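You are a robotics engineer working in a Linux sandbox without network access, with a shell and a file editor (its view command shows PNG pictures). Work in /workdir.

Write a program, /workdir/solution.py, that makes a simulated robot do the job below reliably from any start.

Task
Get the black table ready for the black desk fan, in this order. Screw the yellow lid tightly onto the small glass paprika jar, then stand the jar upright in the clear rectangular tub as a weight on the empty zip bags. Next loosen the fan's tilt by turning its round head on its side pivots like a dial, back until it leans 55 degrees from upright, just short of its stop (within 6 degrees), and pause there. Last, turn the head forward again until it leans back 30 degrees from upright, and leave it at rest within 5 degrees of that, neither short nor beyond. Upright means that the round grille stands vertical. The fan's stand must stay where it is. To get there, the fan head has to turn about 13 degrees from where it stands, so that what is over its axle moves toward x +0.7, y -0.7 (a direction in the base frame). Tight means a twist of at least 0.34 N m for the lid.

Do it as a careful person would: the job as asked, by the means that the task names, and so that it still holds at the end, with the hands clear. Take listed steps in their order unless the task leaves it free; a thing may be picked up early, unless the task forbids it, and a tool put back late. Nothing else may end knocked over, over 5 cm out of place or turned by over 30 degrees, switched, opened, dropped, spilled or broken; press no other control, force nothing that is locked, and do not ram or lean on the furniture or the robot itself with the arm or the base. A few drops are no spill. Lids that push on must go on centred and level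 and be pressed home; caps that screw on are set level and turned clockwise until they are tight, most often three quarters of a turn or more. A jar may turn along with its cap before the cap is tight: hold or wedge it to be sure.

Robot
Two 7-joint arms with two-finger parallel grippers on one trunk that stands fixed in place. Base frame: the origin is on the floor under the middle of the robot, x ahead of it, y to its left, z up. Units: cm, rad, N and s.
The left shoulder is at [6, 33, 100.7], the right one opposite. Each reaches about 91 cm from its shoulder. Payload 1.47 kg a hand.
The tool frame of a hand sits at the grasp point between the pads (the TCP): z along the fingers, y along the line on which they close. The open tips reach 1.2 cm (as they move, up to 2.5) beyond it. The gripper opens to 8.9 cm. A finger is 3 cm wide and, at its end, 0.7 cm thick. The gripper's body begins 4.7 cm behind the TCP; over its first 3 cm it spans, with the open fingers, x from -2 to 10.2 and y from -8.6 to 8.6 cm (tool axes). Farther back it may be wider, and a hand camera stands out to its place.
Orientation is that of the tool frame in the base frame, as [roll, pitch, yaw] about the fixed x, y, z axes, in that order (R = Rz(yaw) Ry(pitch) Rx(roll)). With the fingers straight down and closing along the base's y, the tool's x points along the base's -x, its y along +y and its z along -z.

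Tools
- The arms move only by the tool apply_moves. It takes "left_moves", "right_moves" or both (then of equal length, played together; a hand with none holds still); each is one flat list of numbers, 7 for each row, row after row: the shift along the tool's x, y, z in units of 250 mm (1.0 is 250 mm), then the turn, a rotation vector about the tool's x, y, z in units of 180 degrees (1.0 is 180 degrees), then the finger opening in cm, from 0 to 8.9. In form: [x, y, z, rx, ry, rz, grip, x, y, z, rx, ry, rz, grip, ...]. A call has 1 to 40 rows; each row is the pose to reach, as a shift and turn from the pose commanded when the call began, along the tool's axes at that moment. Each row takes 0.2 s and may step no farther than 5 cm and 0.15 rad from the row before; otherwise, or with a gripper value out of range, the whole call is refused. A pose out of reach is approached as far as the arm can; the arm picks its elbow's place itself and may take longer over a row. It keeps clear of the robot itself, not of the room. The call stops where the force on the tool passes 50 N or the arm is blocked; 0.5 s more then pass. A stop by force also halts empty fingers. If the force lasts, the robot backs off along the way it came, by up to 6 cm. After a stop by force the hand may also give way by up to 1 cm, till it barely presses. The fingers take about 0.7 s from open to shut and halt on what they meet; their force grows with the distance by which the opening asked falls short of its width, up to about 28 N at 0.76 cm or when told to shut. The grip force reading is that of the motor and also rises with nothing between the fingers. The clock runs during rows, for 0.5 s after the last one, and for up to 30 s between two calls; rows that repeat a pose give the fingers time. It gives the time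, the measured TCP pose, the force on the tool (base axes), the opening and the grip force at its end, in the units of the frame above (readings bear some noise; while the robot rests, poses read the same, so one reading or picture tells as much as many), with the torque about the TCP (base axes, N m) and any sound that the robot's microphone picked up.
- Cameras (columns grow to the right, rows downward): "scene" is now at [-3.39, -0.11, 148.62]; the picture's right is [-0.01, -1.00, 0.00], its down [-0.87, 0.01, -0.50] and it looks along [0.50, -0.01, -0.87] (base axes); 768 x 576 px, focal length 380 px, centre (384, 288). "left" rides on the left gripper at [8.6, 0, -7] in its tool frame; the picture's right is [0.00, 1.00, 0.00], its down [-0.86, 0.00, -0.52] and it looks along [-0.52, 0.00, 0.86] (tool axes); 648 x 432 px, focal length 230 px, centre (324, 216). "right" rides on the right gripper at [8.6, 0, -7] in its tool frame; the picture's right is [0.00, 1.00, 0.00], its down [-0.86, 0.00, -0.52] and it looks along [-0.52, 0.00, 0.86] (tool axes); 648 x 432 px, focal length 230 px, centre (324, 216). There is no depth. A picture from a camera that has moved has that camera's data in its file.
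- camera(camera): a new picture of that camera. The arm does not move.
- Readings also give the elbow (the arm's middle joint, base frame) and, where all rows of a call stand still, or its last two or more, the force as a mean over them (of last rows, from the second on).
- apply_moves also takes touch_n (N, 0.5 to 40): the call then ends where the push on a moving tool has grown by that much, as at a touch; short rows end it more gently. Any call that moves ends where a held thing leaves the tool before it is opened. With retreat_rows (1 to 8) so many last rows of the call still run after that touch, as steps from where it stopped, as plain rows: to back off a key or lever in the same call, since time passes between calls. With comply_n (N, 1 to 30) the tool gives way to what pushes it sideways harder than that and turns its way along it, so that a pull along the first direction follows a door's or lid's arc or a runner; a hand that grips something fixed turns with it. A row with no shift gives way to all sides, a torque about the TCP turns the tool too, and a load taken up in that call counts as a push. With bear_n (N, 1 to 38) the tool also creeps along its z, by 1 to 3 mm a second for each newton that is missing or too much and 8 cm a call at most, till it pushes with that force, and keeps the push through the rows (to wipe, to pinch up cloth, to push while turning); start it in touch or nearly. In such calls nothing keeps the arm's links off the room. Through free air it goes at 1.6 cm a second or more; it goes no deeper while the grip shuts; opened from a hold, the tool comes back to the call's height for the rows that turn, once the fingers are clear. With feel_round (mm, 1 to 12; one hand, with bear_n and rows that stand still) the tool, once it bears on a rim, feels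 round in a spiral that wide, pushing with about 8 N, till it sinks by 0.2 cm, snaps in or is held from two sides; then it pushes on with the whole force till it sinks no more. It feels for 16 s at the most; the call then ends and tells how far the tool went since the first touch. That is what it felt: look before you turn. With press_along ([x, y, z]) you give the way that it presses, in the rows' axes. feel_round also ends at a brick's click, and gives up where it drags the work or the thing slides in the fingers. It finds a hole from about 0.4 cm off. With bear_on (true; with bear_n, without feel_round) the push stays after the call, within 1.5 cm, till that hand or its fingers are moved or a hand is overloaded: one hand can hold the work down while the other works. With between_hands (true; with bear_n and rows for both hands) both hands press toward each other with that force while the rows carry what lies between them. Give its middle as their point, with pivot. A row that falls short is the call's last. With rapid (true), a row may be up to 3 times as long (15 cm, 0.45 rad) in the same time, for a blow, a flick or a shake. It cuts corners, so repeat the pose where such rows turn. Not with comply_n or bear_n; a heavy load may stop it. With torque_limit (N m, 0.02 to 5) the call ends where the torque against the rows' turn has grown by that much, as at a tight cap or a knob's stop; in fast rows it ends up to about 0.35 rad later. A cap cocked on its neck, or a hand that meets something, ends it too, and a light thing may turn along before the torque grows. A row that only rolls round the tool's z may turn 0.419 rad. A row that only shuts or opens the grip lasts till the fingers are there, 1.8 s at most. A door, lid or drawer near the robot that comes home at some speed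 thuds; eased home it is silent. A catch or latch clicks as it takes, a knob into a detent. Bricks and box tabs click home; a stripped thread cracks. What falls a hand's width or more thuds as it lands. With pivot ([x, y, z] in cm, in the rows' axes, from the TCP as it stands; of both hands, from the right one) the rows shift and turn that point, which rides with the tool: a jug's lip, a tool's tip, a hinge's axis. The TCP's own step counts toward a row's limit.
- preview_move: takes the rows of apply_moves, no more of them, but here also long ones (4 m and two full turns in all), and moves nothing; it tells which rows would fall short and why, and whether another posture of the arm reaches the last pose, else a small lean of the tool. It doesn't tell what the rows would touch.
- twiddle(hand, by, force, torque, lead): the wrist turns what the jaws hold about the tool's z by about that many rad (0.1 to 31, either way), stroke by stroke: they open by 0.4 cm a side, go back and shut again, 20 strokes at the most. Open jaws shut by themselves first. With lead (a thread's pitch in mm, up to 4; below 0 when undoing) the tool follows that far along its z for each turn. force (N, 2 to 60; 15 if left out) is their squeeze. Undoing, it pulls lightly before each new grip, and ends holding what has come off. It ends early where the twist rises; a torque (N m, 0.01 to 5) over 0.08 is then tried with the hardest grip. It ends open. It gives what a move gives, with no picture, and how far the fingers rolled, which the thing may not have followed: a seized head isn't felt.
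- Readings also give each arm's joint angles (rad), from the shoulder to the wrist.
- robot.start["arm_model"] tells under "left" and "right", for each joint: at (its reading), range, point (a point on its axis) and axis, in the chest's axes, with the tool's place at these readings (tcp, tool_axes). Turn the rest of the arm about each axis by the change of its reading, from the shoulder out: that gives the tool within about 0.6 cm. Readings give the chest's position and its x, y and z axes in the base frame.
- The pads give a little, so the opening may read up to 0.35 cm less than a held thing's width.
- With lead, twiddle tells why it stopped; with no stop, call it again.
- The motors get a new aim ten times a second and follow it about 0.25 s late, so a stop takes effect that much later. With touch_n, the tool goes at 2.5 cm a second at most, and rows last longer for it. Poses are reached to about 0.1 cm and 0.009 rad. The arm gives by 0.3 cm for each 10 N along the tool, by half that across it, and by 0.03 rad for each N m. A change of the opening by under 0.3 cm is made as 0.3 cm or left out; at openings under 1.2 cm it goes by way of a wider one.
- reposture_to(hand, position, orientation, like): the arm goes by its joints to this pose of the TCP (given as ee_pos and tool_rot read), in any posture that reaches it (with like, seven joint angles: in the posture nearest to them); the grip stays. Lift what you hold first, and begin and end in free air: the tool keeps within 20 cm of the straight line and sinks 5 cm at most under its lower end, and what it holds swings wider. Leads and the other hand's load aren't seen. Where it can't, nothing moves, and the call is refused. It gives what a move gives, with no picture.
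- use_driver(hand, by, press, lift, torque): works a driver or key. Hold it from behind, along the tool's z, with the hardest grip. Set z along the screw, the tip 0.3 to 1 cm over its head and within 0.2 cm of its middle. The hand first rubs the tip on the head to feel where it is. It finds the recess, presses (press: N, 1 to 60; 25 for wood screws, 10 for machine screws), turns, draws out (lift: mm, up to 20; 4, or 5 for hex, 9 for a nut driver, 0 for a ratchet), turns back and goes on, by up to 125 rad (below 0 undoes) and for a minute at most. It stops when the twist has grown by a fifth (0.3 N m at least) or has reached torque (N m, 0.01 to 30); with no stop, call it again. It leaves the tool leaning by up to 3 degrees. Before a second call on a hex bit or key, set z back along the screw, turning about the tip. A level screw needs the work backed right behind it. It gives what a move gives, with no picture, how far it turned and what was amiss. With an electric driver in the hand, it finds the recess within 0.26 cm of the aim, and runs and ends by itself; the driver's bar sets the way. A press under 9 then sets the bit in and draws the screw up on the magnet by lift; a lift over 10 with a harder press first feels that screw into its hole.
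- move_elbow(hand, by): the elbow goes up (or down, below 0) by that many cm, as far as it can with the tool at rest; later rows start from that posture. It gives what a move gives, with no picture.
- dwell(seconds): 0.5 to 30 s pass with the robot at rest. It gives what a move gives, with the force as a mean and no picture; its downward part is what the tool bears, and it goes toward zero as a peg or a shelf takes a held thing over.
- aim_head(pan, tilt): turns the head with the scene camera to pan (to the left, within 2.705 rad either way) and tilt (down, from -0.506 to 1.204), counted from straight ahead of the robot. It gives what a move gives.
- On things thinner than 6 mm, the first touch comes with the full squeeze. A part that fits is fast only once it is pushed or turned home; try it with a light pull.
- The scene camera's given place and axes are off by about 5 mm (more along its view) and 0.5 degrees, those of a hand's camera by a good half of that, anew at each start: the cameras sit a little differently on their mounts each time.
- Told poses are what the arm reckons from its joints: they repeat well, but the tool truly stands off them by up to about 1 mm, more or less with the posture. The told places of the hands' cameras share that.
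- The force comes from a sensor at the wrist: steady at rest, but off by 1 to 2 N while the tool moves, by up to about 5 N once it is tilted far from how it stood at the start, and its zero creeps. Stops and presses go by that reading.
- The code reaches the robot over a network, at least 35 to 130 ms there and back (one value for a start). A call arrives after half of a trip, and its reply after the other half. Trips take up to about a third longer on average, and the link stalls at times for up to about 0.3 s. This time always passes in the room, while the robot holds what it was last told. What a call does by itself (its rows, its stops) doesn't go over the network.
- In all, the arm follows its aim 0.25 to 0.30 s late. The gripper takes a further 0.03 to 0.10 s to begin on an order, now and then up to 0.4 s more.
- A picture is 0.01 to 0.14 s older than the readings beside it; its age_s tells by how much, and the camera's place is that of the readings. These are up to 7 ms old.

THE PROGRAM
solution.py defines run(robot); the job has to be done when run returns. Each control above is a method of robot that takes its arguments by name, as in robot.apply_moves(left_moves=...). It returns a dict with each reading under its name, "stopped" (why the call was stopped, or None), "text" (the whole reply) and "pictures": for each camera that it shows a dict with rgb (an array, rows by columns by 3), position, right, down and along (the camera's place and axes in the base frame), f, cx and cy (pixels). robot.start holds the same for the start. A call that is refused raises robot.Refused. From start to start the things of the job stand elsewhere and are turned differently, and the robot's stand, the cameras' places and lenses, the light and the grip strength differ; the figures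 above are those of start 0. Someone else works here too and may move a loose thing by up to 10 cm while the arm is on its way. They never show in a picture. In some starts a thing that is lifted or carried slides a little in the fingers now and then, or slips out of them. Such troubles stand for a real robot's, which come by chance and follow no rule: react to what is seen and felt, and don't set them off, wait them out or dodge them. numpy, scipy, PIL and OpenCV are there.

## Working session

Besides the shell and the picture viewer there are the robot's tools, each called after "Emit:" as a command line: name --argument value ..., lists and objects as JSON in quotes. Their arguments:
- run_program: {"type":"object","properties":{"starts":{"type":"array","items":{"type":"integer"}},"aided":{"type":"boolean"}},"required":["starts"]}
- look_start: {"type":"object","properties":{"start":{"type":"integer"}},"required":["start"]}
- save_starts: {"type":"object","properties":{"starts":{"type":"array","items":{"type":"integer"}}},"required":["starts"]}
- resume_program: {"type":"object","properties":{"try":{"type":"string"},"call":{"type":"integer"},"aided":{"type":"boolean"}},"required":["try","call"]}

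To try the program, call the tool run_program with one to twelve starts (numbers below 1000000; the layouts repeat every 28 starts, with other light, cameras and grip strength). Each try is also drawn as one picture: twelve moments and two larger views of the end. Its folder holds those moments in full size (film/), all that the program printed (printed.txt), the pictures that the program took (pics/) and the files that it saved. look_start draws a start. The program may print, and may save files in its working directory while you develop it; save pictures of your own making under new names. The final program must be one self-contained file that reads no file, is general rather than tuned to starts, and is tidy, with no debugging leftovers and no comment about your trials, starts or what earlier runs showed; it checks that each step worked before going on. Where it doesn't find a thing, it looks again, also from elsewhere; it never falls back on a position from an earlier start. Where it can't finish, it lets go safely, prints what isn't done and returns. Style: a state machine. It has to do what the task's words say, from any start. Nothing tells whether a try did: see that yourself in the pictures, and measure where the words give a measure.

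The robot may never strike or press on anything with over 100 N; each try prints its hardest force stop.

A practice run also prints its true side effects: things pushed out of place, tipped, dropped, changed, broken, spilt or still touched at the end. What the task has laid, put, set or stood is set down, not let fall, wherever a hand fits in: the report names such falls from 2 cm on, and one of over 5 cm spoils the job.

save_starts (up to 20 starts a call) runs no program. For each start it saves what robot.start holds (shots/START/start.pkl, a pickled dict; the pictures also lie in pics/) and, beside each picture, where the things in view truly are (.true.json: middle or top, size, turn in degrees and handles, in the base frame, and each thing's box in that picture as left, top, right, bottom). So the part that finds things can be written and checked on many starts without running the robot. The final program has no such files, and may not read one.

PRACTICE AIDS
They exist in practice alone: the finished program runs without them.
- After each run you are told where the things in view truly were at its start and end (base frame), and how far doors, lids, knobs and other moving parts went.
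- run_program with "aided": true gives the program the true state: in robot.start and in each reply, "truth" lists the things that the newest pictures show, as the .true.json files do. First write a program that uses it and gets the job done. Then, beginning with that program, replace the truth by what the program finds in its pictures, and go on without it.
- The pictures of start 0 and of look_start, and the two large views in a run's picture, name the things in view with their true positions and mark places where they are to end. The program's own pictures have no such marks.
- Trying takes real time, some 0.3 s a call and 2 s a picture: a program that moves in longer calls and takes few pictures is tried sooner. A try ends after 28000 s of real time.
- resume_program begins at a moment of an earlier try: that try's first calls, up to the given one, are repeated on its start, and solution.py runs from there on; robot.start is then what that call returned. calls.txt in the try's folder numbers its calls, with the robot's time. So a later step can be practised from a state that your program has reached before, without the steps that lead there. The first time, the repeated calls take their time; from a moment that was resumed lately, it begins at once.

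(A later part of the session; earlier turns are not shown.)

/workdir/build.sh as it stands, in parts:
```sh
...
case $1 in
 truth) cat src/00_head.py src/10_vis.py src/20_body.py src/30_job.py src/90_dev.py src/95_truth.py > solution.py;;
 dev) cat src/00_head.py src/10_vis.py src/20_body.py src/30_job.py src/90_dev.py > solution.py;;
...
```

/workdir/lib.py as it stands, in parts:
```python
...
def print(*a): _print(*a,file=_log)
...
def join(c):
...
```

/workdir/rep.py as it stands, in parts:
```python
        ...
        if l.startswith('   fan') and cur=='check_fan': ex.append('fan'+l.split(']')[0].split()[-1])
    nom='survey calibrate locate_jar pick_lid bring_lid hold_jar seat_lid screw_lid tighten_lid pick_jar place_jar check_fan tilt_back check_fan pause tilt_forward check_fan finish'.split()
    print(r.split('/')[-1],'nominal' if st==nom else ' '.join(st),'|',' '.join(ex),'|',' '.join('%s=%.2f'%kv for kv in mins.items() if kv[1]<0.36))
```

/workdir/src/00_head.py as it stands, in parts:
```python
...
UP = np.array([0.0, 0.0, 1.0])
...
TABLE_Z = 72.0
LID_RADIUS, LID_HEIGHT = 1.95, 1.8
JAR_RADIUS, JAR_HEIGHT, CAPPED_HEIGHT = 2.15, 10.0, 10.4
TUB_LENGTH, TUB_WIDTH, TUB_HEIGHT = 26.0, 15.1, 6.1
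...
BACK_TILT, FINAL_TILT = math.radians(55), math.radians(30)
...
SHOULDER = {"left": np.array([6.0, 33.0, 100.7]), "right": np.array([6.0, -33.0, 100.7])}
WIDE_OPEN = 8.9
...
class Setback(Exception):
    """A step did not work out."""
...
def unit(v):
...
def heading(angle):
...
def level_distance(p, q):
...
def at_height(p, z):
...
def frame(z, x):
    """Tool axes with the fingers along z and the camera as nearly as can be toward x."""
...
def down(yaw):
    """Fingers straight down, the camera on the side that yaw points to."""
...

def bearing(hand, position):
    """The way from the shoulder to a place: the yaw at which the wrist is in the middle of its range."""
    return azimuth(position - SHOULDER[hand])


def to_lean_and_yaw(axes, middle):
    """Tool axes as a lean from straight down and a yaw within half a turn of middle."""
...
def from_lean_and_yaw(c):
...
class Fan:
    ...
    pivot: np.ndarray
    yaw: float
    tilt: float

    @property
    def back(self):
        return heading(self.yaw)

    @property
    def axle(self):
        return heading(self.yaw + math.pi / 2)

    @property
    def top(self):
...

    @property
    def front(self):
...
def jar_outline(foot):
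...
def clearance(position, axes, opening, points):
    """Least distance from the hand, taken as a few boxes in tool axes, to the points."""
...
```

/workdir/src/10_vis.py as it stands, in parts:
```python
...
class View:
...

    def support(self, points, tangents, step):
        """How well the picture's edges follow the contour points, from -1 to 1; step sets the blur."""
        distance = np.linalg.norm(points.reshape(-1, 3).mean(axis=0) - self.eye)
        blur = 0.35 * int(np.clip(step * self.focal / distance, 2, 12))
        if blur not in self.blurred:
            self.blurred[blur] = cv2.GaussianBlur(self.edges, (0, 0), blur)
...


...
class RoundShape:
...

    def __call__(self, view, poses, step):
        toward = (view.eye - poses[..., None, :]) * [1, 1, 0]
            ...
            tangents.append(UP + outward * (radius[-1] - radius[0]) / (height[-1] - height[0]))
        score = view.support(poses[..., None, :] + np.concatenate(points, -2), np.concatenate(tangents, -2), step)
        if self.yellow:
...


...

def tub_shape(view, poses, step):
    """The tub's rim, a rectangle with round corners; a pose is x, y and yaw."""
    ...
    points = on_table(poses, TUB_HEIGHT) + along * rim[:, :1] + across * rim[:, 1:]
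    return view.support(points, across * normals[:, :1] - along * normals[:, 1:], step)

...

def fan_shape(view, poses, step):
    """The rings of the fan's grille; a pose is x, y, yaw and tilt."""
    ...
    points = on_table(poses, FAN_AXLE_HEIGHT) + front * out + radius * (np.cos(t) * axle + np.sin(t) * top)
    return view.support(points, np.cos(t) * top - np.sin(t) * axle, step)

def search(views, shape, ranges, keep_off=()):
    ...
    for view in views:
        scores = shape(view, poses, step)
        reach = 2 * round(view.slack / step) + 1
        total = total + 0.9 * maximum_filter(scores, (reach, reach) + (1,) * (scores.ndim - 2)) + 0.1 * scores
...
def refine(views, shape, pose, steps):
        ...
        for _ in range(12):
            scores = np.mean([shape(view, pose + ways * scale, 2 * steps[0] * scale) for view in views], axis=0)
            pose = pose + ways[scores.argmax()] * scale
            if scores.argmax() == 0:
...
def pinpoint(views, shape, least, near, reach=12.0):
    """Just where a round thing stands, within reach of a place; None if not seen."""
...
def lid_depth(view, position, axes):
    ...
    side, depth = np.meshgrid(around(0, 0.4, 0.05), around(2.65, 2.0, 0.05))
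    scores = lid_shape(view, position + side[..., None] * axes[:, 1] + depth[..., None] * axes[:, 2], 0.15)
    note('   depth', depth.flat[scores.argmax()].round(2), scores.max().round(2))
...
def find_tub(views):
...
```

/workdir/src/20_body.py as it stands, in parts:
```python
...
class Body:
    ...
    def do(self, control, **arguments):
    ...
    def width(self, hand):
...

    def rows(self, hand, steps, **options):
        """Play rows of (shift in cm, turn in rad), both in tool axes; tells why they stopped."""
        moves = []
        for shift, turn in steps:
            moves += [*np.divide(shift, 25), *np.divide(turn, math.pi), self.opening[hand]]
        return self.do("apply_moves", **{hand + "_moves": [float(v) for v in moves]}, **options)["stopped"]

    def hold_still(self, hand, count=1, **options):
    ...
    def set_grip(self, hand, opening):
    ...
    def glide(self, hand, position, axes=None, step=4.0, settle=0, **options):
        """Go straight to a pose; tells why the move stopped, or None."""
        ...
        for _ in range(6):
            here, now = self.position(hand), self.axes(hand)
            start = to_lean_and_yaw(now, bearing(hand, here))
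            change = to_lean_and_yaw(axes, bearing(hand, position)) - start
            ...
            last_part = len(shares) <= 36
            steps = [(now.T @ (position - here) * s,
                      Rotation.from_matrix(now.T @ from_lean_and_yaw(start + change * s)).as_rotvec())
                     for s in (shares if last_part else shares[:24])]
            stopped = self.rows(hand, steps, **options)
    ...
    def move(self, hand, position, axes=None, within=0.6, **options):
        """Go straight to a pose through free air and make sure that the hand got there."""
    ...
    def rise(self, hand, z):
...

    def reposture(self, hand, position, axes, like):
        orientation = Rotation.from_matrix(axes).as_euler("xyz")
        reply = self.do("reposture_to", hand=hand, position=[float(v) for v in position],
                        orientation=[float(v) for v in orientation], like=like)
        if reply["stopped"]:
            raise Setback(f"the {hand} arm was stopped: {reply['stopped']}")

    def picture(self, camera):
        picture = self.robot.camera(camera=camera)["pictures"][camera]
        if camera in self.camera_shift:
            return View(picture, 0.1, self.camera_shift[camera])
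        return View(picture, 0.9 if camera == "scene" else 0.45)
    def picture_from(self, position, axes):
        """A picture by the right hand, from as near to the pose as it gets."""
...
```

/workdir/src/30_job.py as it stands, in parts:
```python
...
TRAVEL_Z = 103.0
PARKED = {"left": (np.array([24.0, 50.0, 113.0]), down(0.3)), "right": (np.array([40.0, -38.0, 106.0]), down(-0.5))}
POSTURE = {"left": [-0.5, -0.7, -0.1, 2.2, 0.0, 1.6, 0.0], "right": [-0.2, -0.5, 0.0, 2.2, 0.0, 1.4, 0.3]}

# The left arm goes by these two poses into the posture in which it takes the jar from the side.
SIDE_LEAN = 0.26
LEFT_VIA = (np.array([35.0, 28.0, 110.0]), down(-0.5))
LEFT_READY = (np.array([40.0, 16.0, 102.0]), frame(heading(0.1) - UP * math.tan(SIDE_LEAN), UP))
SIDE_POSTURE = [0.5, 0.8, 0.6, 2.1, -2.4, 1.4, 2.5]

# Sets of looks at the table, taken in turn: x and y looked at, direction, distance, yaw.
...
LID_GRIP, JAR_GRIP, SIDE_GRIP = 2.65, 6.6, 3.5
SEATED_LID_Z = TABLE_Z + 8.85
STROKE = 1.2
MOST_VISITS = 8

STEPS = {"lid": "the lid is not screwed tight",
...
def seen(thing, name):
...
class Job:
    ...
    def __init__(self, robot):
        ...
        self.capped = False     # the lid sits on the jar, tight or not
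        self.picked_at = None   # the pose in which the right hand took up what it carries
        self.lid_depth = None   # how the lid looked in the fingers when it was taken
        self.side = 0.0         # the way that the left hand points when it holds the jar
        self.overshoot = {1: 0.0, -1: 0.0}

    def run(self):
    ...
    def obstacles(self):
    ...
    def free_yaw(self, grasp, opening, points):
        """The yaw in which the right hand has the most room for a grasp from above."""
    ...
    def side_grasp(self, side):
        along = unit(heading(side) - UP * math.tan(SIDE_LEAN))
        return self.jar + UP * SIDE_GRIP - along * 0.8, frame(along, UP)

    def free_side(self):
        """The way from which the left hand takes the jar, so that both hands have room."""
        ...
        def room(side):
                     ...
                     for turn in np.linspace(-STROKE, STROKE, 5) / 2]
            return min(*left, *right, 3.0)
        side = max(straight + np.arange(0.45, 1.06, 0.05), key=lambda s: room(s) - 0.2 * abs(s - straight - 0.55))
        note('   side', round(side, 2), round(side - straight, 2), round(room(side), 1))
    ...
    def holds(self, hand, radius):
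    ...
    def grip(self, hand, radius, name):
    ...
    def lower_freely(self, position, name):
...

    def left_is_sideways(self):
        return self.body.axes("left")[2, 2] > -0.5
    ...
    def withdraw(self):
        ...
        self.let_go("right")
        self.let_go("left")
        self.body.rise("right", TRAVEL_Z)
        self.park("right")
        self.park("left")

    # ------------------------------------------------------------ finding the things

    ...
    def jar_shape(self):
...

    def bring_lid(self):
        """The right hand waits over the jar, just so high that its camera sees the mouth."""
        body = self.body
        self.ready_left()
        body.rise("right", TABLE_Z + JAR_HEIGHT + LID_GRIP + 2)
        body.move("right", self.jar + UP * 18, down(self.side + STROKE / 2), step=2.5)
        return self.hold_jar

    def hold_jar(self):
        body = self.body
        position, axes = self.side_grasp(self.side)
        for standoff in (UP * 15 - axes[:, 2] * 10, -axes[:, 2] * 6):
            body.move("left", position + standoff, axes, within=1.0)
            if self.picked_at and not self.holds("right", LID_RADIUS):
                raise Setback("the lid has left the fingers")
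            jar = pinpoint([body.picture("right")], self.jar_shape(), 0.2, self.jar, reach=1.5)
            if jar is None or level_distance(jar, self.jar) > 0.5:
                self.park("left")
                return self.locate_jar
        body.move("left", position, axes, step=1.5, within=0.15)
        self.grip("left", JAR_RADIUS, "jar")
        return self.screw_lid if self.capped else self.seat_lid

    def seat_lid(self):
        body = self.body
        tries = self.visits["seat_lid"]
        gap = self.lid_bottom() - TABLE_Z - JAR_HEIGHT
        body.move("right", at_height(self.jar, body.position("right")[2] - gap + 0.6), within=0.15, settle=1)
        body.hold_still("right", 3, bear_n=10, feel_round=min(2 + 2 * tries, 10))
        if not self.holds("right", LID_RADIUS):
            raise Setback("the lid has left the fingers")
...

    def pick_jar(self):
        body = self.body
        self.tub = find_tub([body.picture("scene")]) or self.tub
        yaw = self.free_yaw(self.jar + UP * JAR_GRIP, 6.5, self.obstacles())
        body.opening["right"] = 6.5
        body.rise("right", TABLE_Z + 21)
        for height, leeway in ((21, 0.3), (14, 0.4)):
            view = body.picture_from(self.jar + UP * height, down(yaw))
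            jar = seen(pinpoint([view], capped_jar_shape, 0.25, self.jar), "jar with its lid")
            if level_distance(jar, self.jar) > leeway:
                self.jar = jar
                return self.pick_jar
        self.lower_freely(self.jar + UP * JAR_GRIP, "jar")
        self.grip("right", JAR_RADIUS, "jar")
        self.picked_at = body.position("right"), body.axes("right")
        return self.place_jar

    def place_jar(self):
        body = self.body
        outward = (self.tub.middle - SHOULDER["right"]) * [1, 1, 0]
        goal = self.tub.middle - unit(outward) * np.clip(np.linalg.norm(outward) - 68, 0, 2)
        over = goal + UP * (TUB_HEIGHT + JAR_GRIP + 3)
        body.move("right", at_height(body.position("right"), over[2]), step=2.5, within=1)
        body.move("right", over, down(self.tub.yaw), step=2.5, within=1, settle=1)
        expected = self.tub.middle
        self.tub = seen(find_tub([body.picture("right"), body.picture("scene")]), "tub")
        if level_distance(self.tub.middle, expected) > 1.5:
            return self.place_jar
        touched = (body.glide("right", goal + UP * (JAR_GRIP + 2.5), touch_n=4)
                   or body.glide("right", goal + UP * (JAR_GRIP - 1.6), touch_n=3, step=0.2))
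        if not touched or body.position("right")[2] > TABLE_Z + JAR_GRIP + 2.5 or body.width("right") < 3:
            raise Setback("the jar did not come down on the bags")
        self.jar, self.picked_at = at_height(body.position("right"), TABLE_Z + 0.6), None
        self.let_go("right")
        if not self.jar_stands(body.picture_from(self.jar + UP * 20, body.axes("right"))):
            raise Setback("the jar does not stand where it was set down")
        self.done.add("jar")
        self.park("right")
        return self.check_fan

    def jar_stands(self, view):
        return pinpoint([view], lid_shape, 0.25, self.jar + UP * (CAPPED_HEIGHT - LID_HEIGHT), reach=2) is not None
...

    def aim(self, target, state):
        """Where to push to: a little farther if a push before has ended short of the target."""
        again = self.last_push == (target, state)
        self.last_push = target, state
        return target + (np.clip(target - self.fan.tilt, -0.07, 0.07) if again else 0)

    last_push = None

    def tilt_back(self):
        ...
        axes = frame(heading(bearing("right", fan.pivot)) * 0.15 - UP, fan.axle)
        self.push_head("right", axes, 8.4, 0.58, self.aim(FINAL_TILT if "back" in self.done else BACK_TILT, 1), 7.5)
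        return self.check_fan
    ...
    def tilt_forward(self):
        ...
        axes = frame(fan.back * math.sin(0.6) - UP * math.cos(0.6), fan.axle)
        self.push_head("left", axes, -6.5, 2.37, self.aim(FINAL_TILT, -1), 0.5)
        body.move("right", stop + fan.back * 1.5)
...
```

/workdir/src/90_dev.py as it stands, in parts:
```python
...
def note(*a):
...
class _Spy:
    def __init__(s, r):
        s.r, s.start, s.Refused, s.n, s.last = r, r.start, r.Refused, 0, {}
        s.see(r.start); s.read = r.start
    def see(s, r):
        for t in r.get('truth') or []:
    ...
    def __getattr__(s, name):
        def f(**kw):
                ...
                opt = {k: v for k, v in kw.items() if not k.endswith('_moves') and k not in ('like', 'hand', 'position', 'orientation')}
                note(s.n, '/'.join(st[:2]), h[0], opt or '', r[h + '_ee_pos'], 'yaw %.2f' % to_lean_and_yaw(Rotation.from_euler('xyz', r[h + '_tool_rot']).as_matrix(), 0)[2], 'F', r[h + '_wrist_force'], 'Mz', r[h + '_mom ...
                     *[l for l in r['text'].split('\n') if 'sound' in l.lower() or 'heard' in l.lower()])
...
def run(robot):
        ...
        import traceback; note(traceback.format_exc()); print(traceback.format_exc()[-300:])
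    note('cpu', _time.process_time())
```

```bash
cd /workdir && sed -n '1,15p' clr.py > clr2.py && cat >> clr2.py <<'E'
    side=j.free_side(); p,ax=j.side_grasp(side)
    def pts_of(P,A):
        half=1.95; B=[((-1.5,-half-1.6,-2.5),(1.5,half+1.6,3.2)),((-2,-half/2-6.3,-9),(2,half/2+6.3,-2.5)),((0,-4.5,-11),(10.2,4.5,-4.7)),((-4.5,-4.5,-25),(4.5,4.5,-8))]
        return np.vstack([np.array(list(product(*[np.linspace(a,b,6) for a,b in zip(l,h)]))) for l,h in B])@A.T+P
    R0=np.array([42.,16,102]); out=[]
    for dy,back,up in [(0.6,10,15),(0.6,7.5,10),(0,7.5,10),(0,8,8),(0,8.5,10)]:
        rp=pts_of(j.jar+UP*18,down(side+dy)); u=p+UP*up-ax[:,2]*back; c=[];o=[]
        for t in np.linspace(0,1,21):
            P=R0+(u-R0)*t; A=frame(heading(0.5+(side-0.5)*t)-UP*math.tan(0.26),UP); c.append(clearance(P,A,7,rp)); o.append(clearance(P,A,7,np.vstack([j.obstacles(),jar_outline(j.jar)])))
            P=u+(p-ax[:,2]*6-u)*t; c.append(clearance(P,ax,7,rp)); o.append(clearance(P,ax,7,j.obstacles()))
        out.append('%4.1f/%4.1f'%(min(c),min(o)))
    print(s,' '.join(out),end=' | ' if s%2==0 else '\n')
E
python clr2.py
```

```text
0  0.4/ 3.4 -0.6/ 3.4  1.9/ 3.4  2.2/ 3.4  2.5/ 3.4 | 1  0.6/ 6.8 -0.4/ 5.3  2.5/ 5.3  2.8/ 4.7  3.0/ 6.2
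2  1.2/11.2 -0.1/ 5.3  3.2/ 5.3  3.5/ 4.7  3.8/ 6.2 | 3 -0.4/11.0 -0.7/ 5.3  0.4/ 5.3  0.7/ 4.8  0.9/ 6.2
4  0.3/ 8.2 -0.7/ 5.3  2.5/ 5.3  2.7/ 4.7  2.9/ 6.2 | 5  1.6/ 7.9  1.8/ 5.3  3.6/ 5.3  4.2/ 4.7  4.2/ 6.2
6 -0.5/ 8.7 -1.2/ 5.3  0.5/ 5.3  0.6/ 4.7  0.8/ 6.2 | 7  1.6/ 9.5  1.8/ 5.3  3.6/ 5.3  4.2/ 4.8  4.2/ 6.2
8 -1.2/11.1 -1.6/ 5.3 -0.4/ 5.3 -0.2/ 4.7 -0.5/ 6.2 | 9  1.6/ 8.2  1.8/ 5.3  3.6/ 5.3  4.2/ 4.7  4.2/ 6.2
10  1.6/11.2  0.5/ 5.3  3.6/ 5.3  4.2/ 4.7  4.2/ 6.2 | 11  1.1/10.6 -0.0/ 5.3  3.1/ 5.3  3.4/ 4.7  3.7/ 6.2
12 -0.1/ 3.6 -0.8/ 3.6  1.6/ 3.6  1.8/ 3.6  2.1/ 3.6 | 13  1.6/11.2  0.9/ 5.3  3.6/ 5.3  4.2/ 4.8  4.2/ 6.2
14  1.3/10.8 -0.1/ 5.3  3.3/ 5.3  3.6/ 4.7  3.8/ 6.2 | 15 -1.3/ 8.3 -2.0/ 5.3 -1.3/ 5.3 -1.3/ 4.8 -1.0/ 6.2
16  1.6/ 9.5  1.7/ 5.3  3.6/ 5.3  4.2/ 4.7  4.2/ 6.2 | 17 -0.3/ 4.7 -1.1/ 4.7  1.8/ 4.7  1.8/ 4.7  2.1/ 4.7
18  1.5/11.1 -0.1/ 5.3  3.5/ 5.3  4.0/ 4.7  4.2/ 6.2 | 19  1.6/11.2  1.3/ 5.3  3.6/ 5.3  4.2/ 4.8  4.2/ 6.2
20  0.8/11.2  0.2/ 5.3  2.7/ 5.3  3.1/ 4.8  3.3/ 6.2 | 21  1.3/11.2  0.3/ 5.3  3.1/ 5.3  3.4/ 4.7  3.7/ 6.2
22 -0.1/ 9.3 -0.6/ 5.3  0.7/ 5.3  1.0/ 4.8  1.3/ 6.2 | 23  1.6/11.2  1.1/ 5.3  3.6/ 5.3  4.2/ 4.7  4.2/ 6.2
24 -1.4/ 5.5 -1.7/ 5.3 -0.9/ 5.3 -1.0/ 4.5 -0.9/ 5.5 | 25  1.6/11.2  0.7/ 5.3  3.6/ 5.3  4.2/ 4.7  4.2/ 6.2
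26  1.6/11.2  0.7/ 5.3  3.6/ 5.3  4.2/ 4.8  4.2/ 6.2 | 27  0.6/11.2 -0.4/ 5.3  2.5/ 5.3  2.8/ 4.7  3.0/ 6.2
```

```bash
cd /workdir && sed -n '1,15p' clr.py > clr2.py && sed -i '1a RES={}' clr2.py && cat >> clr2.py <<'E'
    side=j.free_side(); p,ax=j.side_grasp(side)
    def pts_of(P,A):
        half=1.95; B=[((-1.5,-half-1.6,-2.5),(1.5,half+1.6,3.2)),((-2,-half/2-6.3,-9),(2,half/2+6.3,-2.5)),((0,-4.5,-11),(10.2,4.5,-4.7)),((-4.5,-4.5,-25),(4.5,4.5,-8))]
        return np.vstack([np.array(list(product(*[np.linspace(a,b,6) for a,b in zip(l,h)]))) for l,h in B])@A.T+P
    R0=np.array([42.,16,102]); rp=pts_of(j.jar+UP*18,down(side)); ob=np.vstack([j.obstacles(),jar_outline(j.jar)])
    for back1,L,h,back,up in [(9,8,10,8,8),(10,10,10,8,8),(12,10,10,8,8),(12,14,10,8,8),(14,12,8,8,8),(12,10,8,8,6)]:
        w=[(R0,0.5),(p+UP*h-ax[:,2]*back1+heading(side+1.571)*L,side),(p+UP*up-ax[:,2]*back,side),(p-ax[:,2]*6,side)]; c=[];o=[]
        for (a,sa),(b,sb) in zip(w,w[1:]):
          for t in np.linspace(0,1,15):
            P=a+(b-a)*t; A=frame(heading(sa+(sb-sa)*t)-UP*math.tan(0.26),UP); c.append(clearance(P,A,7,rp)); o.append(clearance(P,A,7,ob if b is not w[-1][0] else j.obstacles()))
        RES.setdefault((back1,L,h,back,up),[]).append((min(c),min(o),s))
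for k,v in RES.items(): print(k,[(round(float(c),1),s) for c,o,s in sorted(v)[:4]],[(round(float(o),1),s) for c,o,s in sorted(v,key=lambda r:r[1])[:3]])
E
python clr2.py
```

```text
Traceback (most recent call last):
  File "/workdir/clr2.py", line 17, in <module>
    side=j.free_side(); p,ax=j.side_grasp(side)
  File "<string>", line 94, in free_side
  File "/workdir/clr2.py", line 5, in note
    def note(*a): L.append(a)
                  ^^^^^^^^
AttributeError: 'int' object has no attribute 'append'
```

```bash
cd /workdir && sed -i 's/^def note(\*a): L.append(a)/def note(*a): pass/' clr2.py && python clr2.py
```

```text
(9, 8, 10, 8, 8) [(0.2, 15), (1.3, 24), (1.8, 8), (2.7, 6)] [(3.4, 0), (3.6, 12), (4.7, 17)]
(10, 10, 10, 8, 8) [(0.8, 15), (2.7, 24), (2.7, 8), (4.0, 6)] [(3.4, 0), (3.6, 12), (4.7, 17)]
(12, 10, 10, 8, 8) [(1.0, 15), (3.3, 8), (3.6, 24), (4.2, 23)] [(3.4, 0), (3.6, 12), (4.7, 17)]
(12, 14, 10, 8, 8) [(1.4, 15), (4.0, 8), (4.2, 23), (4.2, 27)] [(3.4, 0), (3.6, 12), (4.7, 17)]
(14, 12, 8, 8, 8) [(1.3, 15), (3.9, 8), (4.2, 23), (4.2, 27)] [(3.4, 0), (3.6, 12), (4.7, 17)]
(12, 10, 8, 8, 6) [(0.9, 15), (3.3, 8), (3.7, 24), (4.8, 23)] [(3.4, 0), (3.6, 12), (4.2, 18)]
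```

```bash
cd /workdir && cp -r src src_v1 && python - <<'E'
import re
def sub(f,a,b,n=1):
    s=open(f).read(); assert s.count(a)>=1,(f,a); 
    if n==1: assert s.count(a)==1,(f,a,s.count(a))
    open(f,'w').write(s.replace(a,b))
V='src/10_vis.py'
sub(V,'''    def support(self, points, tangents, step):
        """How well the picture's edges follow the contour points, from -1 to 1; step sets the blur."""
        distance = np.linalg.norm(points.reshape(-1, 3).mean(axis=0) - self.eye)
        blur = 0.35 * int(np.clip(step * self.focal / distance, 2, 12))
        if blur''','''    def blur_for(self, step, place):
        """The blur, in pixels, that suits a search with this step around this place."""
        distance = np.linalg.norm(at_height(place, TABLE_Z + 6) - self.eye)
        return 0.35 * int(np.clip(step * self.focal / distance, 2, 12))

    def support(self, points, tangents, blur):
        """How well the picture's edges follow the contour points, from -1 to 1."""
        if blur''')
sub(V,'def __call__(self, view, poses, step):','def __call__(self, view, poses, blur):')
sub(V,'np.concatenate(tangents, -2), step)','np.concatenate(tangents, -2), blur)')
sub(V,'def tub_shape(view, poses, step):','def tub_shape(view, poses, blur):')
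sub(V,'along * normals[:, 1:], step)','along * normals[:, 1:], blur)')
sub(V,'def fan_shape(view, poses, step):','def fan_shape(view, poses, blur):')
sub(V,'np.sin(t) * axle, step)','np.sin(t) * axle, blur)')
sub(V,'''        scores = shape(view, poses, step)
''','''        blur = view.blur_for(step, [ranges[0].mean(), ranges[1].mean()])
        scores = np.stack([shape(view, row, blur) for row in poses])
''')
sub(V,'''            scores = np.mean([shape(view, pose + ways * scale, 2 * steps[0] * scale) for view in views], axis=0)
''','''            scores = np.mean([shape(view, pose + ways * scale, view.blur_for(2 * steps[0] * scale, pose))
                              for view in views], axis=0)
''')
sub(V,'depth[..., None] * axes[:, 2], 0.15)','depth[..., None] * axes[:, 2], 0.7)')
H='src/00_head.py'
sub(H,'''    yaw: float

    def outline(self):
        along, across''','''    yaw: float

    def contains(self, point, margin=0.0):
        offset = point - self.middle
        return (abs(offset @ heading(self.yaw)) < TUB_LENGTH / 2 + margin
                and abs(offset @ heading(self.yaw + math.pi / 2)) < TUB_WIDTH / 2 + margin)

    def outline(self):
        along, across''')
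B='src/20_body.py'
sub(B,'''    def rows(self, hand, steps, **options):
        """Play rows of (shift in cm, turn in rad), both in tool axes; tells why they stopped."""
        moves = []
        for shift, turn in steps:
            moves += [*np.divide(shift, 25), *np.divide(turn, math.pi), self.opening[hand]]
        return self.do("apply_moves", **{hand + "_moves": [float(v) for v in moves]}, **options)["stopped"]
''','''    def encode(self, hand, steps):
        """The argument for rows of (shift in cm, turn in rad), both in tool axes."""
        rows = [[*np.divide(shift, 25), *np.divide(turn, math.pi), self.opening[hand]] for shift, turn in steps]
        return {hand + "_moves": [float(value) for row in rows for value in row]}

    def step_to(self, hand, position, axes):
        now = self.axes(hand)
        return now.T @ (position - self.position(hand)), Rotation.from_matrix(now.T @ axes).as_rotvec()

    def rows(self, hand, steps, **options):
        """Play the rows; tells why they stopped, or None."""
        return self.do("apply_moves", **self.encode(hand, steps), **options)["stopped"]

    def reaches(self, hand, poses):
        steps = [self.step_to(hand, *pose) for pose in poses]
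        return "fall short" not in self.robot.preview_move(**self.encode(hand, steps))["text"]
''')
sub(B,'''            here, now = self.position(hand), self.axes(hand)
            start = to_lean_and_yaw(now, bearing(hand, here))''','''            here = self.position(hand)
            start = to_lean_and_yaw(self.axes(hand), bearing(hand, here))''')
sub(B,'''            steps = [(now.T @ (position - here) * s,
                      Rotation.from_matrix(now.T @ from_lean_and_yaw(start + change * s)).as_rotvec())
''','''            steps = [self.step_to(hand, here + (position - here) * s, from_lean_and_yaw(start + change * s))
''')
sub(B,'''    def reposture(self, hand, position, axes, like):
        orientation = Rotation.from_matrix(axes).as_euler("xyz")
        reply = self.do("reposture_to", hand=hand, position=[float(v) for v in position],
                        orientation=[float(v) for v in orientation], like=like)
        if reply["stopped"]:
            raise Setback(f"the {hand} arm was stopped: {reply['stopped']}")
''','''    def reposture(self, hand, position, axes, like):
        """Go to a pose in a given posture, or straight there if the robot finds no such way."""
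        orientation = Rotation.from_matrix(axes).as_euler("xyz")
        try:
            stopped = self.do("reposture_to", hand=hand, position=[float(v) for v in position],
                              orientation=[float(v) for v in orientation], like=like)["stopped"]
        except Setback:
            stopped = self.glide(hand, position, axes)
        if stopped:
            raise Setback(f"the {hand} arm was stopped: {stopped}")
''')
J='src/30_job.py'
sub(J,'''# The left arm goes by these two poses into the posture in which it takes the jar from the side.
SIDE_LEAN = 0.26
LEFT_VIA = (np.array([35.0, 28.0, 110.0]), down(-0.5))
LEFT_READY = (np.array([40.0, 16.0, 102.0]), frame(heading(0.1) - UP * math.tan(SIDE_LEAN), UP))
SIDE_POSTURE = [0.5, 0.8, 0.6, 2.1, -2.4, 1.4, 2.5]
''','''# The left hand turns by these poses from pointing down to pointing sideways, as it takes the jar.
LEFT_TURN = [(np.array([37.0, 26.0, 106.0]), down(1.0)), (np.array([43.0, 20.0, 102.0]), sideways(0.6))]
''')
sub(H,'''def bearing(hand''','''def sideways(yaw):
    """Fingers toward yaw and a little downward, the camera on top."""
    return frame(heading(yaw) - UP * 0.266, UP)


def bearing(hand''')
sub(J,'''SEATED_LID_Z = TABLE_Z + 8.85
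''','''SEATED_LID_Z = TABLE_Z + 8.85
BAGS_Z = TABLE_Z + 0.6
CARRY_Z = TABLE_Z + TUB_HEIGHT + JAR_GRIP + 4
''')
sub(J,'''        self.picked_at = None   # the pose in which the right hand took up what it carries
''','''        self.rest = None        # a pose in which the right hand can set down what it carries
''')
sub(J,'''        self.overshoot = {1: 0.0, -1: 0.0}
''','''        self.barred_sides = []  # ways in which it has turned out not to reach
        self.trail = []         # the poses by which it has come in, to go back by
        self.last_target = None
''')
sub(J,'self.picked_at','self.rest',0)
sub(J,'''        along = unit(heading(side) - UP * math.tan(SIDE_LEAN))
        return self.jar + UP * SIDE_GRIP - along * 0.8, frame(along, UP)
''','''        axes = sideways(side)
        return self.jar + UP * SIDE_GRIP - axes[:, 2] * 0.8, axes
''')
sub(J,'''            return min(*left, *right, 3.0)
''','''            return min(*left, *right, 2.0) - 10 * sum(abs(side - barred) < 0.12 for barred in self.barred_sides)
''')
s=open(J).read()
a=s.index('    def left_is_sideways'); b=s.index('    # ------------------------------------------------------------ finding')
s=s[:a]+'''    def lead_left(self, pose):
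        self.body.move("left", *pose, within=1.0)
        self.trail.append(pose)

    def ready_left(self):
        if not self.trail:
            self.body.opening["left"] = 7.0
            for pose in LEFT_TURN:
                self.lead_left(pose)
            self.body.do("move_elbow", hand="left", by=30)

    def let_go(self, hand):
        """Open the hand if it is shut on something, and draw it clear along its fingers."""
        body = self.body
        if body.opening[hand] == 0 and body.width(hand) > 1:
            body.set_grip(hand, min(body.width(hand) + 2, WIDE_OPEN))
        if body.position(hand)[2] < TABLE_Z + 18 and not (hand == "left" and self.trail):
            body.glide(hand, body.position(hand) - body.axes(hand)[:, 2] * 7)

    def park(self, hand):
        body = self.body
        self.let_go(hand)
        while hand == "left" and self.trail:
            body.glide(hand, *self.trail.pop())
        body.rise(hand, TRAVEL_Z)
        body.opening[hand] = WIDE_OPEN
        body.reposture(hand, *PARKED[hand], POSTURE[hand])

    def set_down(self):
        """Stand what the right hand carries in its resting place, however far it has slid."""
        body, (position, axes) = self.body, self.rest
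        if level_distance(body.position("right"), position) > 1:
            body.rise("right", position[2] + 14)
            body.glide("right", at_height(position, body.position("right")[2]), axes, step=2.5)
        body.glide("right", at_height(body.position("right"), position[2] - 1.5), touch_n=3)

    def withdraw(self):
        """Clear both hands away, the left one first since it may lie under the right one."""
        body = self.body
        carrying = self.rest is not None and body.width("right") > 3
        if not carrying:
            self.let_go("right")
        if self.trail or not carrying:
            body.rise("right", TABLE_Z + 20)
            self.park("left")
        if carrying:
            self.set_down()
        self.rest = None
        self.park("right")

'''+s[b:]
a=s.index('    def bring_lid'); b=s.index('    def seat_lid')
s=s[:a]+'''    def bring_lid(self):
        """The right hand waits over the jar, just so high that its camera sees the mouth."""
        body = self.body
        self.ready_left()
        body.rise("right", TABLE_Z + JAR_HEIGHT + LID_GRIP + 2)
        body.move("right", self.jar + UP * 18, down(self.side), step=2.5)
        return self.hold_jar

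    def hold_jar(self):
        body = self.body
        position, axes = self.side_grasp(self.side)
        along, leftward = axes[:, 2], heading(self.side + math.pi / 2)
        way = [(position + offset, axes) for offset in (UP * 10 + (leftward - along) * 12, (UP - along) * 8, -along * 6)]
        if not body.reaches("left", way + [(position, axes)]):
            self.barred_sides.append(self.side)
            self.side = self.free_side()
            return self.bring_lid
        for pose in way:
            if self.rest and not self.holds("right", LID_RADIUS):
                raise Setback("the lid has left the fingers")
            self.lead_left(pose)
            jar = pinpoint([body.picture("right")], self.jar_shape(), 0.2, self.jar, reach=1.5)
            if jar is None or level_distance(jar, self.jar) > 0.5:
                self.park("left")
                return self.locate_jar
        body.move("left", position, axes, step=1.5, within=0.15)
        self.grip("left", JAR_RADIUS, "jar")
        return self.screw_lid if self.capped else self.seat_lid

'''+s[b:]
a=s.index('    def pick_jar'); b=s.index('    def jar_stands')
s=s[:a]+'''    def pick_jar(self):
        body = self.body
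        self.jar = at_height(self.jar, BAGS_Z if self.tub.contains(self.jar) else TABLE_Z)
        yaw = self.free_yaw(self.jar + UP * JAR_GRIP, 6.5, self.obstacles())
        body.opening["right"] = 6.5
        body.rise("right", TABLE_Z + 21)
        for height, leeway in ((21, 0.3), (14, 0.4)):
            view = body.picture_from(self.jar + UP * height, down(yaw))
            jar = seen(pinpoint([view], capped_jar_shape, 0.25, self.jar), "jar with its lid")
            if level_distance(jar, self.jar) > leeway:
                self.jar = jar
                return self.pick_jar
        self.lower_freely(self.jar + UP * JAR_GRIP, "jar")
        self.grip("right", JAR_RADIUS, "jar")
        self.rest = body.position("right"), body.axes("right")
        return self.carry_jar

    def carry_jar(self):
        """Lift the jar and bring it up to the tub; if it slides, it would not clear the rim."""
        body, tub = self.body, self.tub
        stops = [self.rest]
        if not tub.contains(self.jar, margin=6):
            across = heading(tub.yaw + math.pi / 2)
            beside = tub.middle + across * math.copysign(TUB_WIDTH / 2 + 5, across @ (self.jar - tub.middle))
            stops.append((beside + UP * JAR_GRIP, down(tub.yaw)))
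        for position, axes in stops:
            body.move("right", at_height(position, CARRY_Z), axes, step=2.5, within=1)
            self.rest = position, axes
            if not self.holds("right", JAR_RADIUS):
                raise Setback("the jar has slid in the fingers")
        self.tub = seen(find_tub([body.picture("scene")]) or find_tub([body.picture("right")]), "tub")
        return self.place_jar

    def place_jar(self):
        body = self.body
        outward = (self.tub.middle - SHOULDER["right"]) * [1, 1, 0]
        goal = self.tub.middle - unit(outward) * np.clip(np.linalg.norm(outward) - 68, 0, 3)
        body.move("right", at_height(goal, CARRY_Z), down(self.tub.yaw), step=2.5, within=1.5)
        touched = (body.glide("right", goal + UP * (JAR_GRIP + 2.5), touch_n=3)
                   or body.glide("right", goal + UP * (JAR_GRIP - 1.6), touch_n=3, step=0.2))
        high = body.position("right")[2] > BAGS_Z + JAR_GRIP + 4.5 and self.holds("right", JAR_RADIUS)
        if not touched or high or body.width("right") < 3:
            raise Setback("the jar did not come down on the bags")
        self.jar, self.rest = at_height(body.position("right"), BAGS_Z), None
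        self.let_go("right")
        return self.check_jar

    def check_jar(self):
        body = self.body
        if not self.jar_stands(body.picture_from(self.jar + UP * 20, body.axes("right"))):
            raise Setback("the jar does not stand where it was set down")
        self.park("right")
        self.tub = seen(find_tub([body.picture("scene")]), "tub")
        if not self.tub.contains(self.jar, margin=-3):
            raise Setback("the jar is not in the middle of the tub")
        self.done.add("jar")
        return self.check_fan

'''+s[b:]
open(J,'w').write(s)
sub(J,'''at_height(self.jar, body.position("right")[2] - gap + 0.6), within=0.15, settle=1)''','''at_height(self.jar, body.position("right")[2] - gap + 0.6), down(self.side + STROKE / 2),
                  within=0.15, settle=1)''')
sub(J,'''        self.let_go("left")
        self.park("left")
        return self.pick_jar''','''        self.park("left")
        self.tub = find_tub([body.picture("scene")]) or self.tub
        return self.pick_jar''')
sub(J,'''    def aim(self, target, state):
        """Where to push to: a little farther if a push before has ended short of the target."""
        again = self.last_push == (target, state)
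        self.last_push = target, state
        return target + (np.clip(target - self.fan.tilt, -0.07, 0.07) if again else 0)

    last_push = None
''','''    def aim(self, target):
        """Where to push to: a little farther if the last push has ended short of the same target."""
        attempt = target, self.fan.tilt < target
        again, self.last_attempt = attempt == self.last_attempt, attempt
        return target + (np.clip(target - self.fan.tilt, -0.07, 0.07) if again else 0)
''')
sub(J,'self.last_target = None','self.last_attempt = None  # the tilt that the last push at the fan aimed for, and from which side')
sub(J,'else BACK_TILT, 1), 7.5)','else BACK_TILT), 7.5)')
sub(J,'self.aim(FINAL_TILT, -1)','self.aim(FINAL_TILT)')
D='src/90_dev.py'
sub(D,"            else:\n                s.read = r","            elif name == 'preview_move':\n                note(s.n, 'preview', r['text'][:200])\n            else:\n                s.read = r")
sub(D,"if name == 'reposture_to' else ''","if name in ('reposture_to', 'move_elbow') or 'grip' in st else ''")
sub(D,"    note('cpu', _time.process_time())","    import resource; note('cpu', _time.process_time(), 'rss', resource.getrusage(0).ru_maxrss // 1024)")
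E
sed -i "s/pick_jar place_jar check_fan/pick_jar carry_jar place_jar check_jar check_fan/" rep.py
./build.sh dev; cat s6.py | head -30
```

```text
import sys; w=sys.argv[1]; sys.argv=['','x']; exec(open('s3.py').read())
def lidfoot(d): return np.array(d['known']['lid']['centre'])-UP*0.9
for r in RUNS:
    o='%2s'%num(r)
    if w=='hand':
        P=pics(r,'pick_lid'); V=[View(d['pic'],0.1) for d in P[:3]]; f=foot(P[0],'lid')
        F=[pinpoint([v],lid_shape,0,f+[3,2,0]) for v in V]; p,sh,m=camera_shift(V,F,1.8); o+=' cal %s %s %.2f |'%(np.round(p-f,2)[:2],np.round(sh-C[r],2)[:2],m)
        p=pinpoint([mk(P[3],r)],lid_shape,0,f); o+=' close %.2f(%.2f) |'%(np.linalg.norm(p-f),LAST[0][2])
        for d in [P[5]]+pics(r,'hold_jar_right|seat_lid_right')[-3:]:
            tcp=np.array(d['read']['right_ee_pos']); v=mk(d,r); p=pinpoint([v],lid_shape,0,tcp-UP*2.65,1.5,1.5); x=unit(at_height(v.eye-tcp,0)); e=p-lidfoot(d)
            o+=' %.2f,%.2f(%.2f)'%(e@x,e[2],LAST[0][2])
    if w=='cap':
        if not r.startswith('runs/015'): continue
        for d in pics(r,'pick_jar_right')[:2]:
            f=foot(d,'paprika jar'); p=pinpoint([mk(d,r)],capped_jar_shape,0,f+[2,3,0]); o+=' cap %.2f(%.2f)'%(np.linalg.norm(p-f),LAST[0][2])
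        for d in pics(r,'place_jar_right')[1:2]:
            f=lidfoot(d); p=pinpoint([mk(d,r)],lid_shape,0,f); o+=' | intub lid %.2f(%.2f) z%.1f'%(np.linalg.norm(p-f),LAST[0][2],f[2])
            p=pinpoint([mk(d,r)],capped_jar_shape,0,f-UP*8.6); o+=' cap %.2f(%.2f)'%(np.linalg.norm(p-f+UP*8.6),LAST[0][2])
        o+=' | tub'
        for d in pics(r,'pick_jar_scene|place_jar_right|place_jar_scene|survey_scene'):
            find_tub([mk(d,r)]); o+=' %s %.1f(%.2f)'%(d['cam'][0],np.linalg.norm((LAST[0][1]-ttub(d))*[1,1,10]),LAST[0][2])
    print(o)
```

Emit:
run_program --starts '[78,58]' --aided true

```text
start 78: the program ran to its end; ended at 302 s after 169 calls; force stops 0; side effects: none; picture: runs/026_start78/film.png
truly, at the start (base frame, cm): paprika jar middle [48.7, -17.0, 77.0], turned -100.0 degrees; clear tub middle [39.5, 20.6, 75.2], turned -89.0 degrees; fan head middle [62.9, -19.3, 82.2], turned to 42.0 degrees (shut 0.0, open 60.0); fan rotor middle [62.7, -19.1, 82.5], turned to -0.0 degrees (shut 0.0, open 360.0); clear cup middle [62.7, 8.6, 79.5], turned -90.0 degrees; lid middle [40.0, -18.0, 72.9], turned -90.0 degrees; zip bag middle [45.4, 1.3, 72.1]; box front flap middle [66.2, 30.1, 92.7], turned to -0.0 degrees (shut 0.0, open 170.0); desk fan middle [65.7, -22.1, 77.7], turned -136.0 degrees; glove pack middle [68.3, 30.3, 92.2], its own corners [[59.0, 34.7, 86.6], [61.9, 22.1, 86.6], [81.7, 26.7, 93.1], [78.7, 39.4, 93.1]], 84% lying open; zip bag middle [39.0, 20.5, 72.6]; zip bag middle [43.2, 22.1, 72.5]; zip bag middle [44.0, 22.4, 72.4]; zip bag middle [39.5, 21.8, 72.7]; zip bag middle [36.4, 20.0, 72.5]
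truly, at the end (base frame, cm): paprika jar middle [39.1, 19.9, 77.6], turned 135.0 degrees; clear tub middle [39.5, 20.6, 75.2], turned -89.0 degrees; fan head middle [63.1, -19.5, 82.3], turned to 29.0 degrees (shut 0.0, open 60.0); snack bag middle [41.6, 58.0, 94.4], turned 88.0 degrees; snack bag middle [35.4, 66.6, 92.8], turned -65.0 degrees; snack bag middle [35.6, 72.1, 95.6], turned -20.0 degrees; snack bag middle [32.1, 65.8, 88.3], turned 90.0 degrees; snack bag middle [41.3, 60.3, 89.5], turned -34.0 degrees; snack bag middle [37.0, 61.0, 86.3], turned 144.0 degrees; snack bag middle [46.5, 62.7, 93.1], turned -115.0 degrees; snack bag middle [35.2, 74.2, 90.5], turned -82.0 degrees; snack bag middle [49.3, 68.1, 97.0], turned 47.0 degrees; snack bag middle [37.9, 63.0, 81.0], turned 40.0 degrees; snack bag middle [40.5, 76.9, 92.4], turned 40.0 degrees; fan rotor middle [62.8, -19.2, 82.5], turned to -0.0 degrees (shut 0.0, open 360.0); snack bag middle [34.8, 75.8, 87.0], turned -14.0 degrees
truly, parts that move: fan head turns from 0 (shut) to 60 (open) degrees: 42 at the start, 29 to 55.9 on the way, 29 at the end; fan rotor turns from 0 (shut) to 360 (open) degrees: -0 at the start, -0 to -0 on the way, -0 at the end; box front flap turns from 0 (shut) to 170 (open) degrees: -0 at the start, -0 to -0 on the way, -0 at the end; fan switch slides from 0 (shut) to 14 (open) mm: 0 at the start, 0 to 0 on the way, 0 at the end
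All done.

start 58: the program ran to its end; ended at 368 s after 190 calls; force stops 0; side effects: none; picture: runs/026_start58/film.png
truly, at the start (base frame, cm): paprika jar middle [46.3, -10.6, 77.0], turned 117.0 degrees; clear tub middle [39.5, 25.6, 75.2], turned -89.0 degrees; fan head middle [62.9, -14.3, 82.2], turned to 42.0 degrees (shut 0.0, open 60.0); fan rotor middle [62.7, -14.1, 82.5], turned to -0.0 degrees (shut 0.0, open 360.0); lid middle [40.0, -13.0, 72.9], turned -90.0 degrees; desk fan middle [65.7, -17.1, 77.7], turned -136.0 degrees; fan switch middle [72.5, -18.1, 74.7], slid to 0.0 (shut 0.0, open 1.4); zip bag middle [45.4, 6.3, 72.1]
truly, at the end (base frame, cm): paprika jar middle [40.1, 25.6, 77.6], turned 152.0 degrees; clear tub middle [39.5, 25.6, 75.2], turned -89.0 degrees; fan head middle [62.9, -14.3, 82.3], turned to 29.6 degrees (shut 0.0, open 60.0); snack bag middle [41.6, 63.0, 94.4], turned 88.0 degrees; snack bag middle [35.4, 71.6, 92.8], turned -65.0 degrees; snack bag middle [41.3, 65.3, 89.5], turned -34.0 degrees; snack bag middle [32.1, 70.8, 88.3], turned 90.0 degrees; snack bag middle [37.0, 66.0, 86.3], turned 144.0 degrees; snack bag middle [46.5, 67.7, 93.1], turned -115.0 degrees; snack bag middle [49.3, 73.1, 97.0], turned 47.0 degrees; snack bag middle [37.9, 68.0, 81.0], turned 40.0 degrees; snack bag middle [46.6, 63.9, 82.3], turned -120.0 degrees; pink bowl middle [38.8, 47.0, 76.4], turned -90.0 degrees; fan rotor middle [62.7, -14.1, 82.5], turned to -0.0 degrees (shut 0.0, open 360.0); snack bag middle [43.9, 71.5, 84.6], turned -153.0 degrees; macaroni puff middle [32.3, 51.4, 73.2], turned -11.0 degrees
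truly, parts that move: fan head turns from 0 (shut) to 60 (open) degrees: 42 at the start, 29.6 to 54.8 on the way, 29.6 at the end; fan rotor turns from 0 (shut) to 360 (open) degrees: -0 at the start, -0 to -0 on the way, -0 at the end; fan switch slides from 0 (shut) to 14 (open) mm: 0 at the start, 0 to 0 on the way, 0 at the end; box front flap turns from 0 (shut) to 170 (open) degrees: -0 at the start, -0 to -0 on the way, -0 at the end
carry_jar: the right hand was stopped: stopped in row 8 (right hand): the held thing left the tool; the commanded pose is now the measured one
All done.
```

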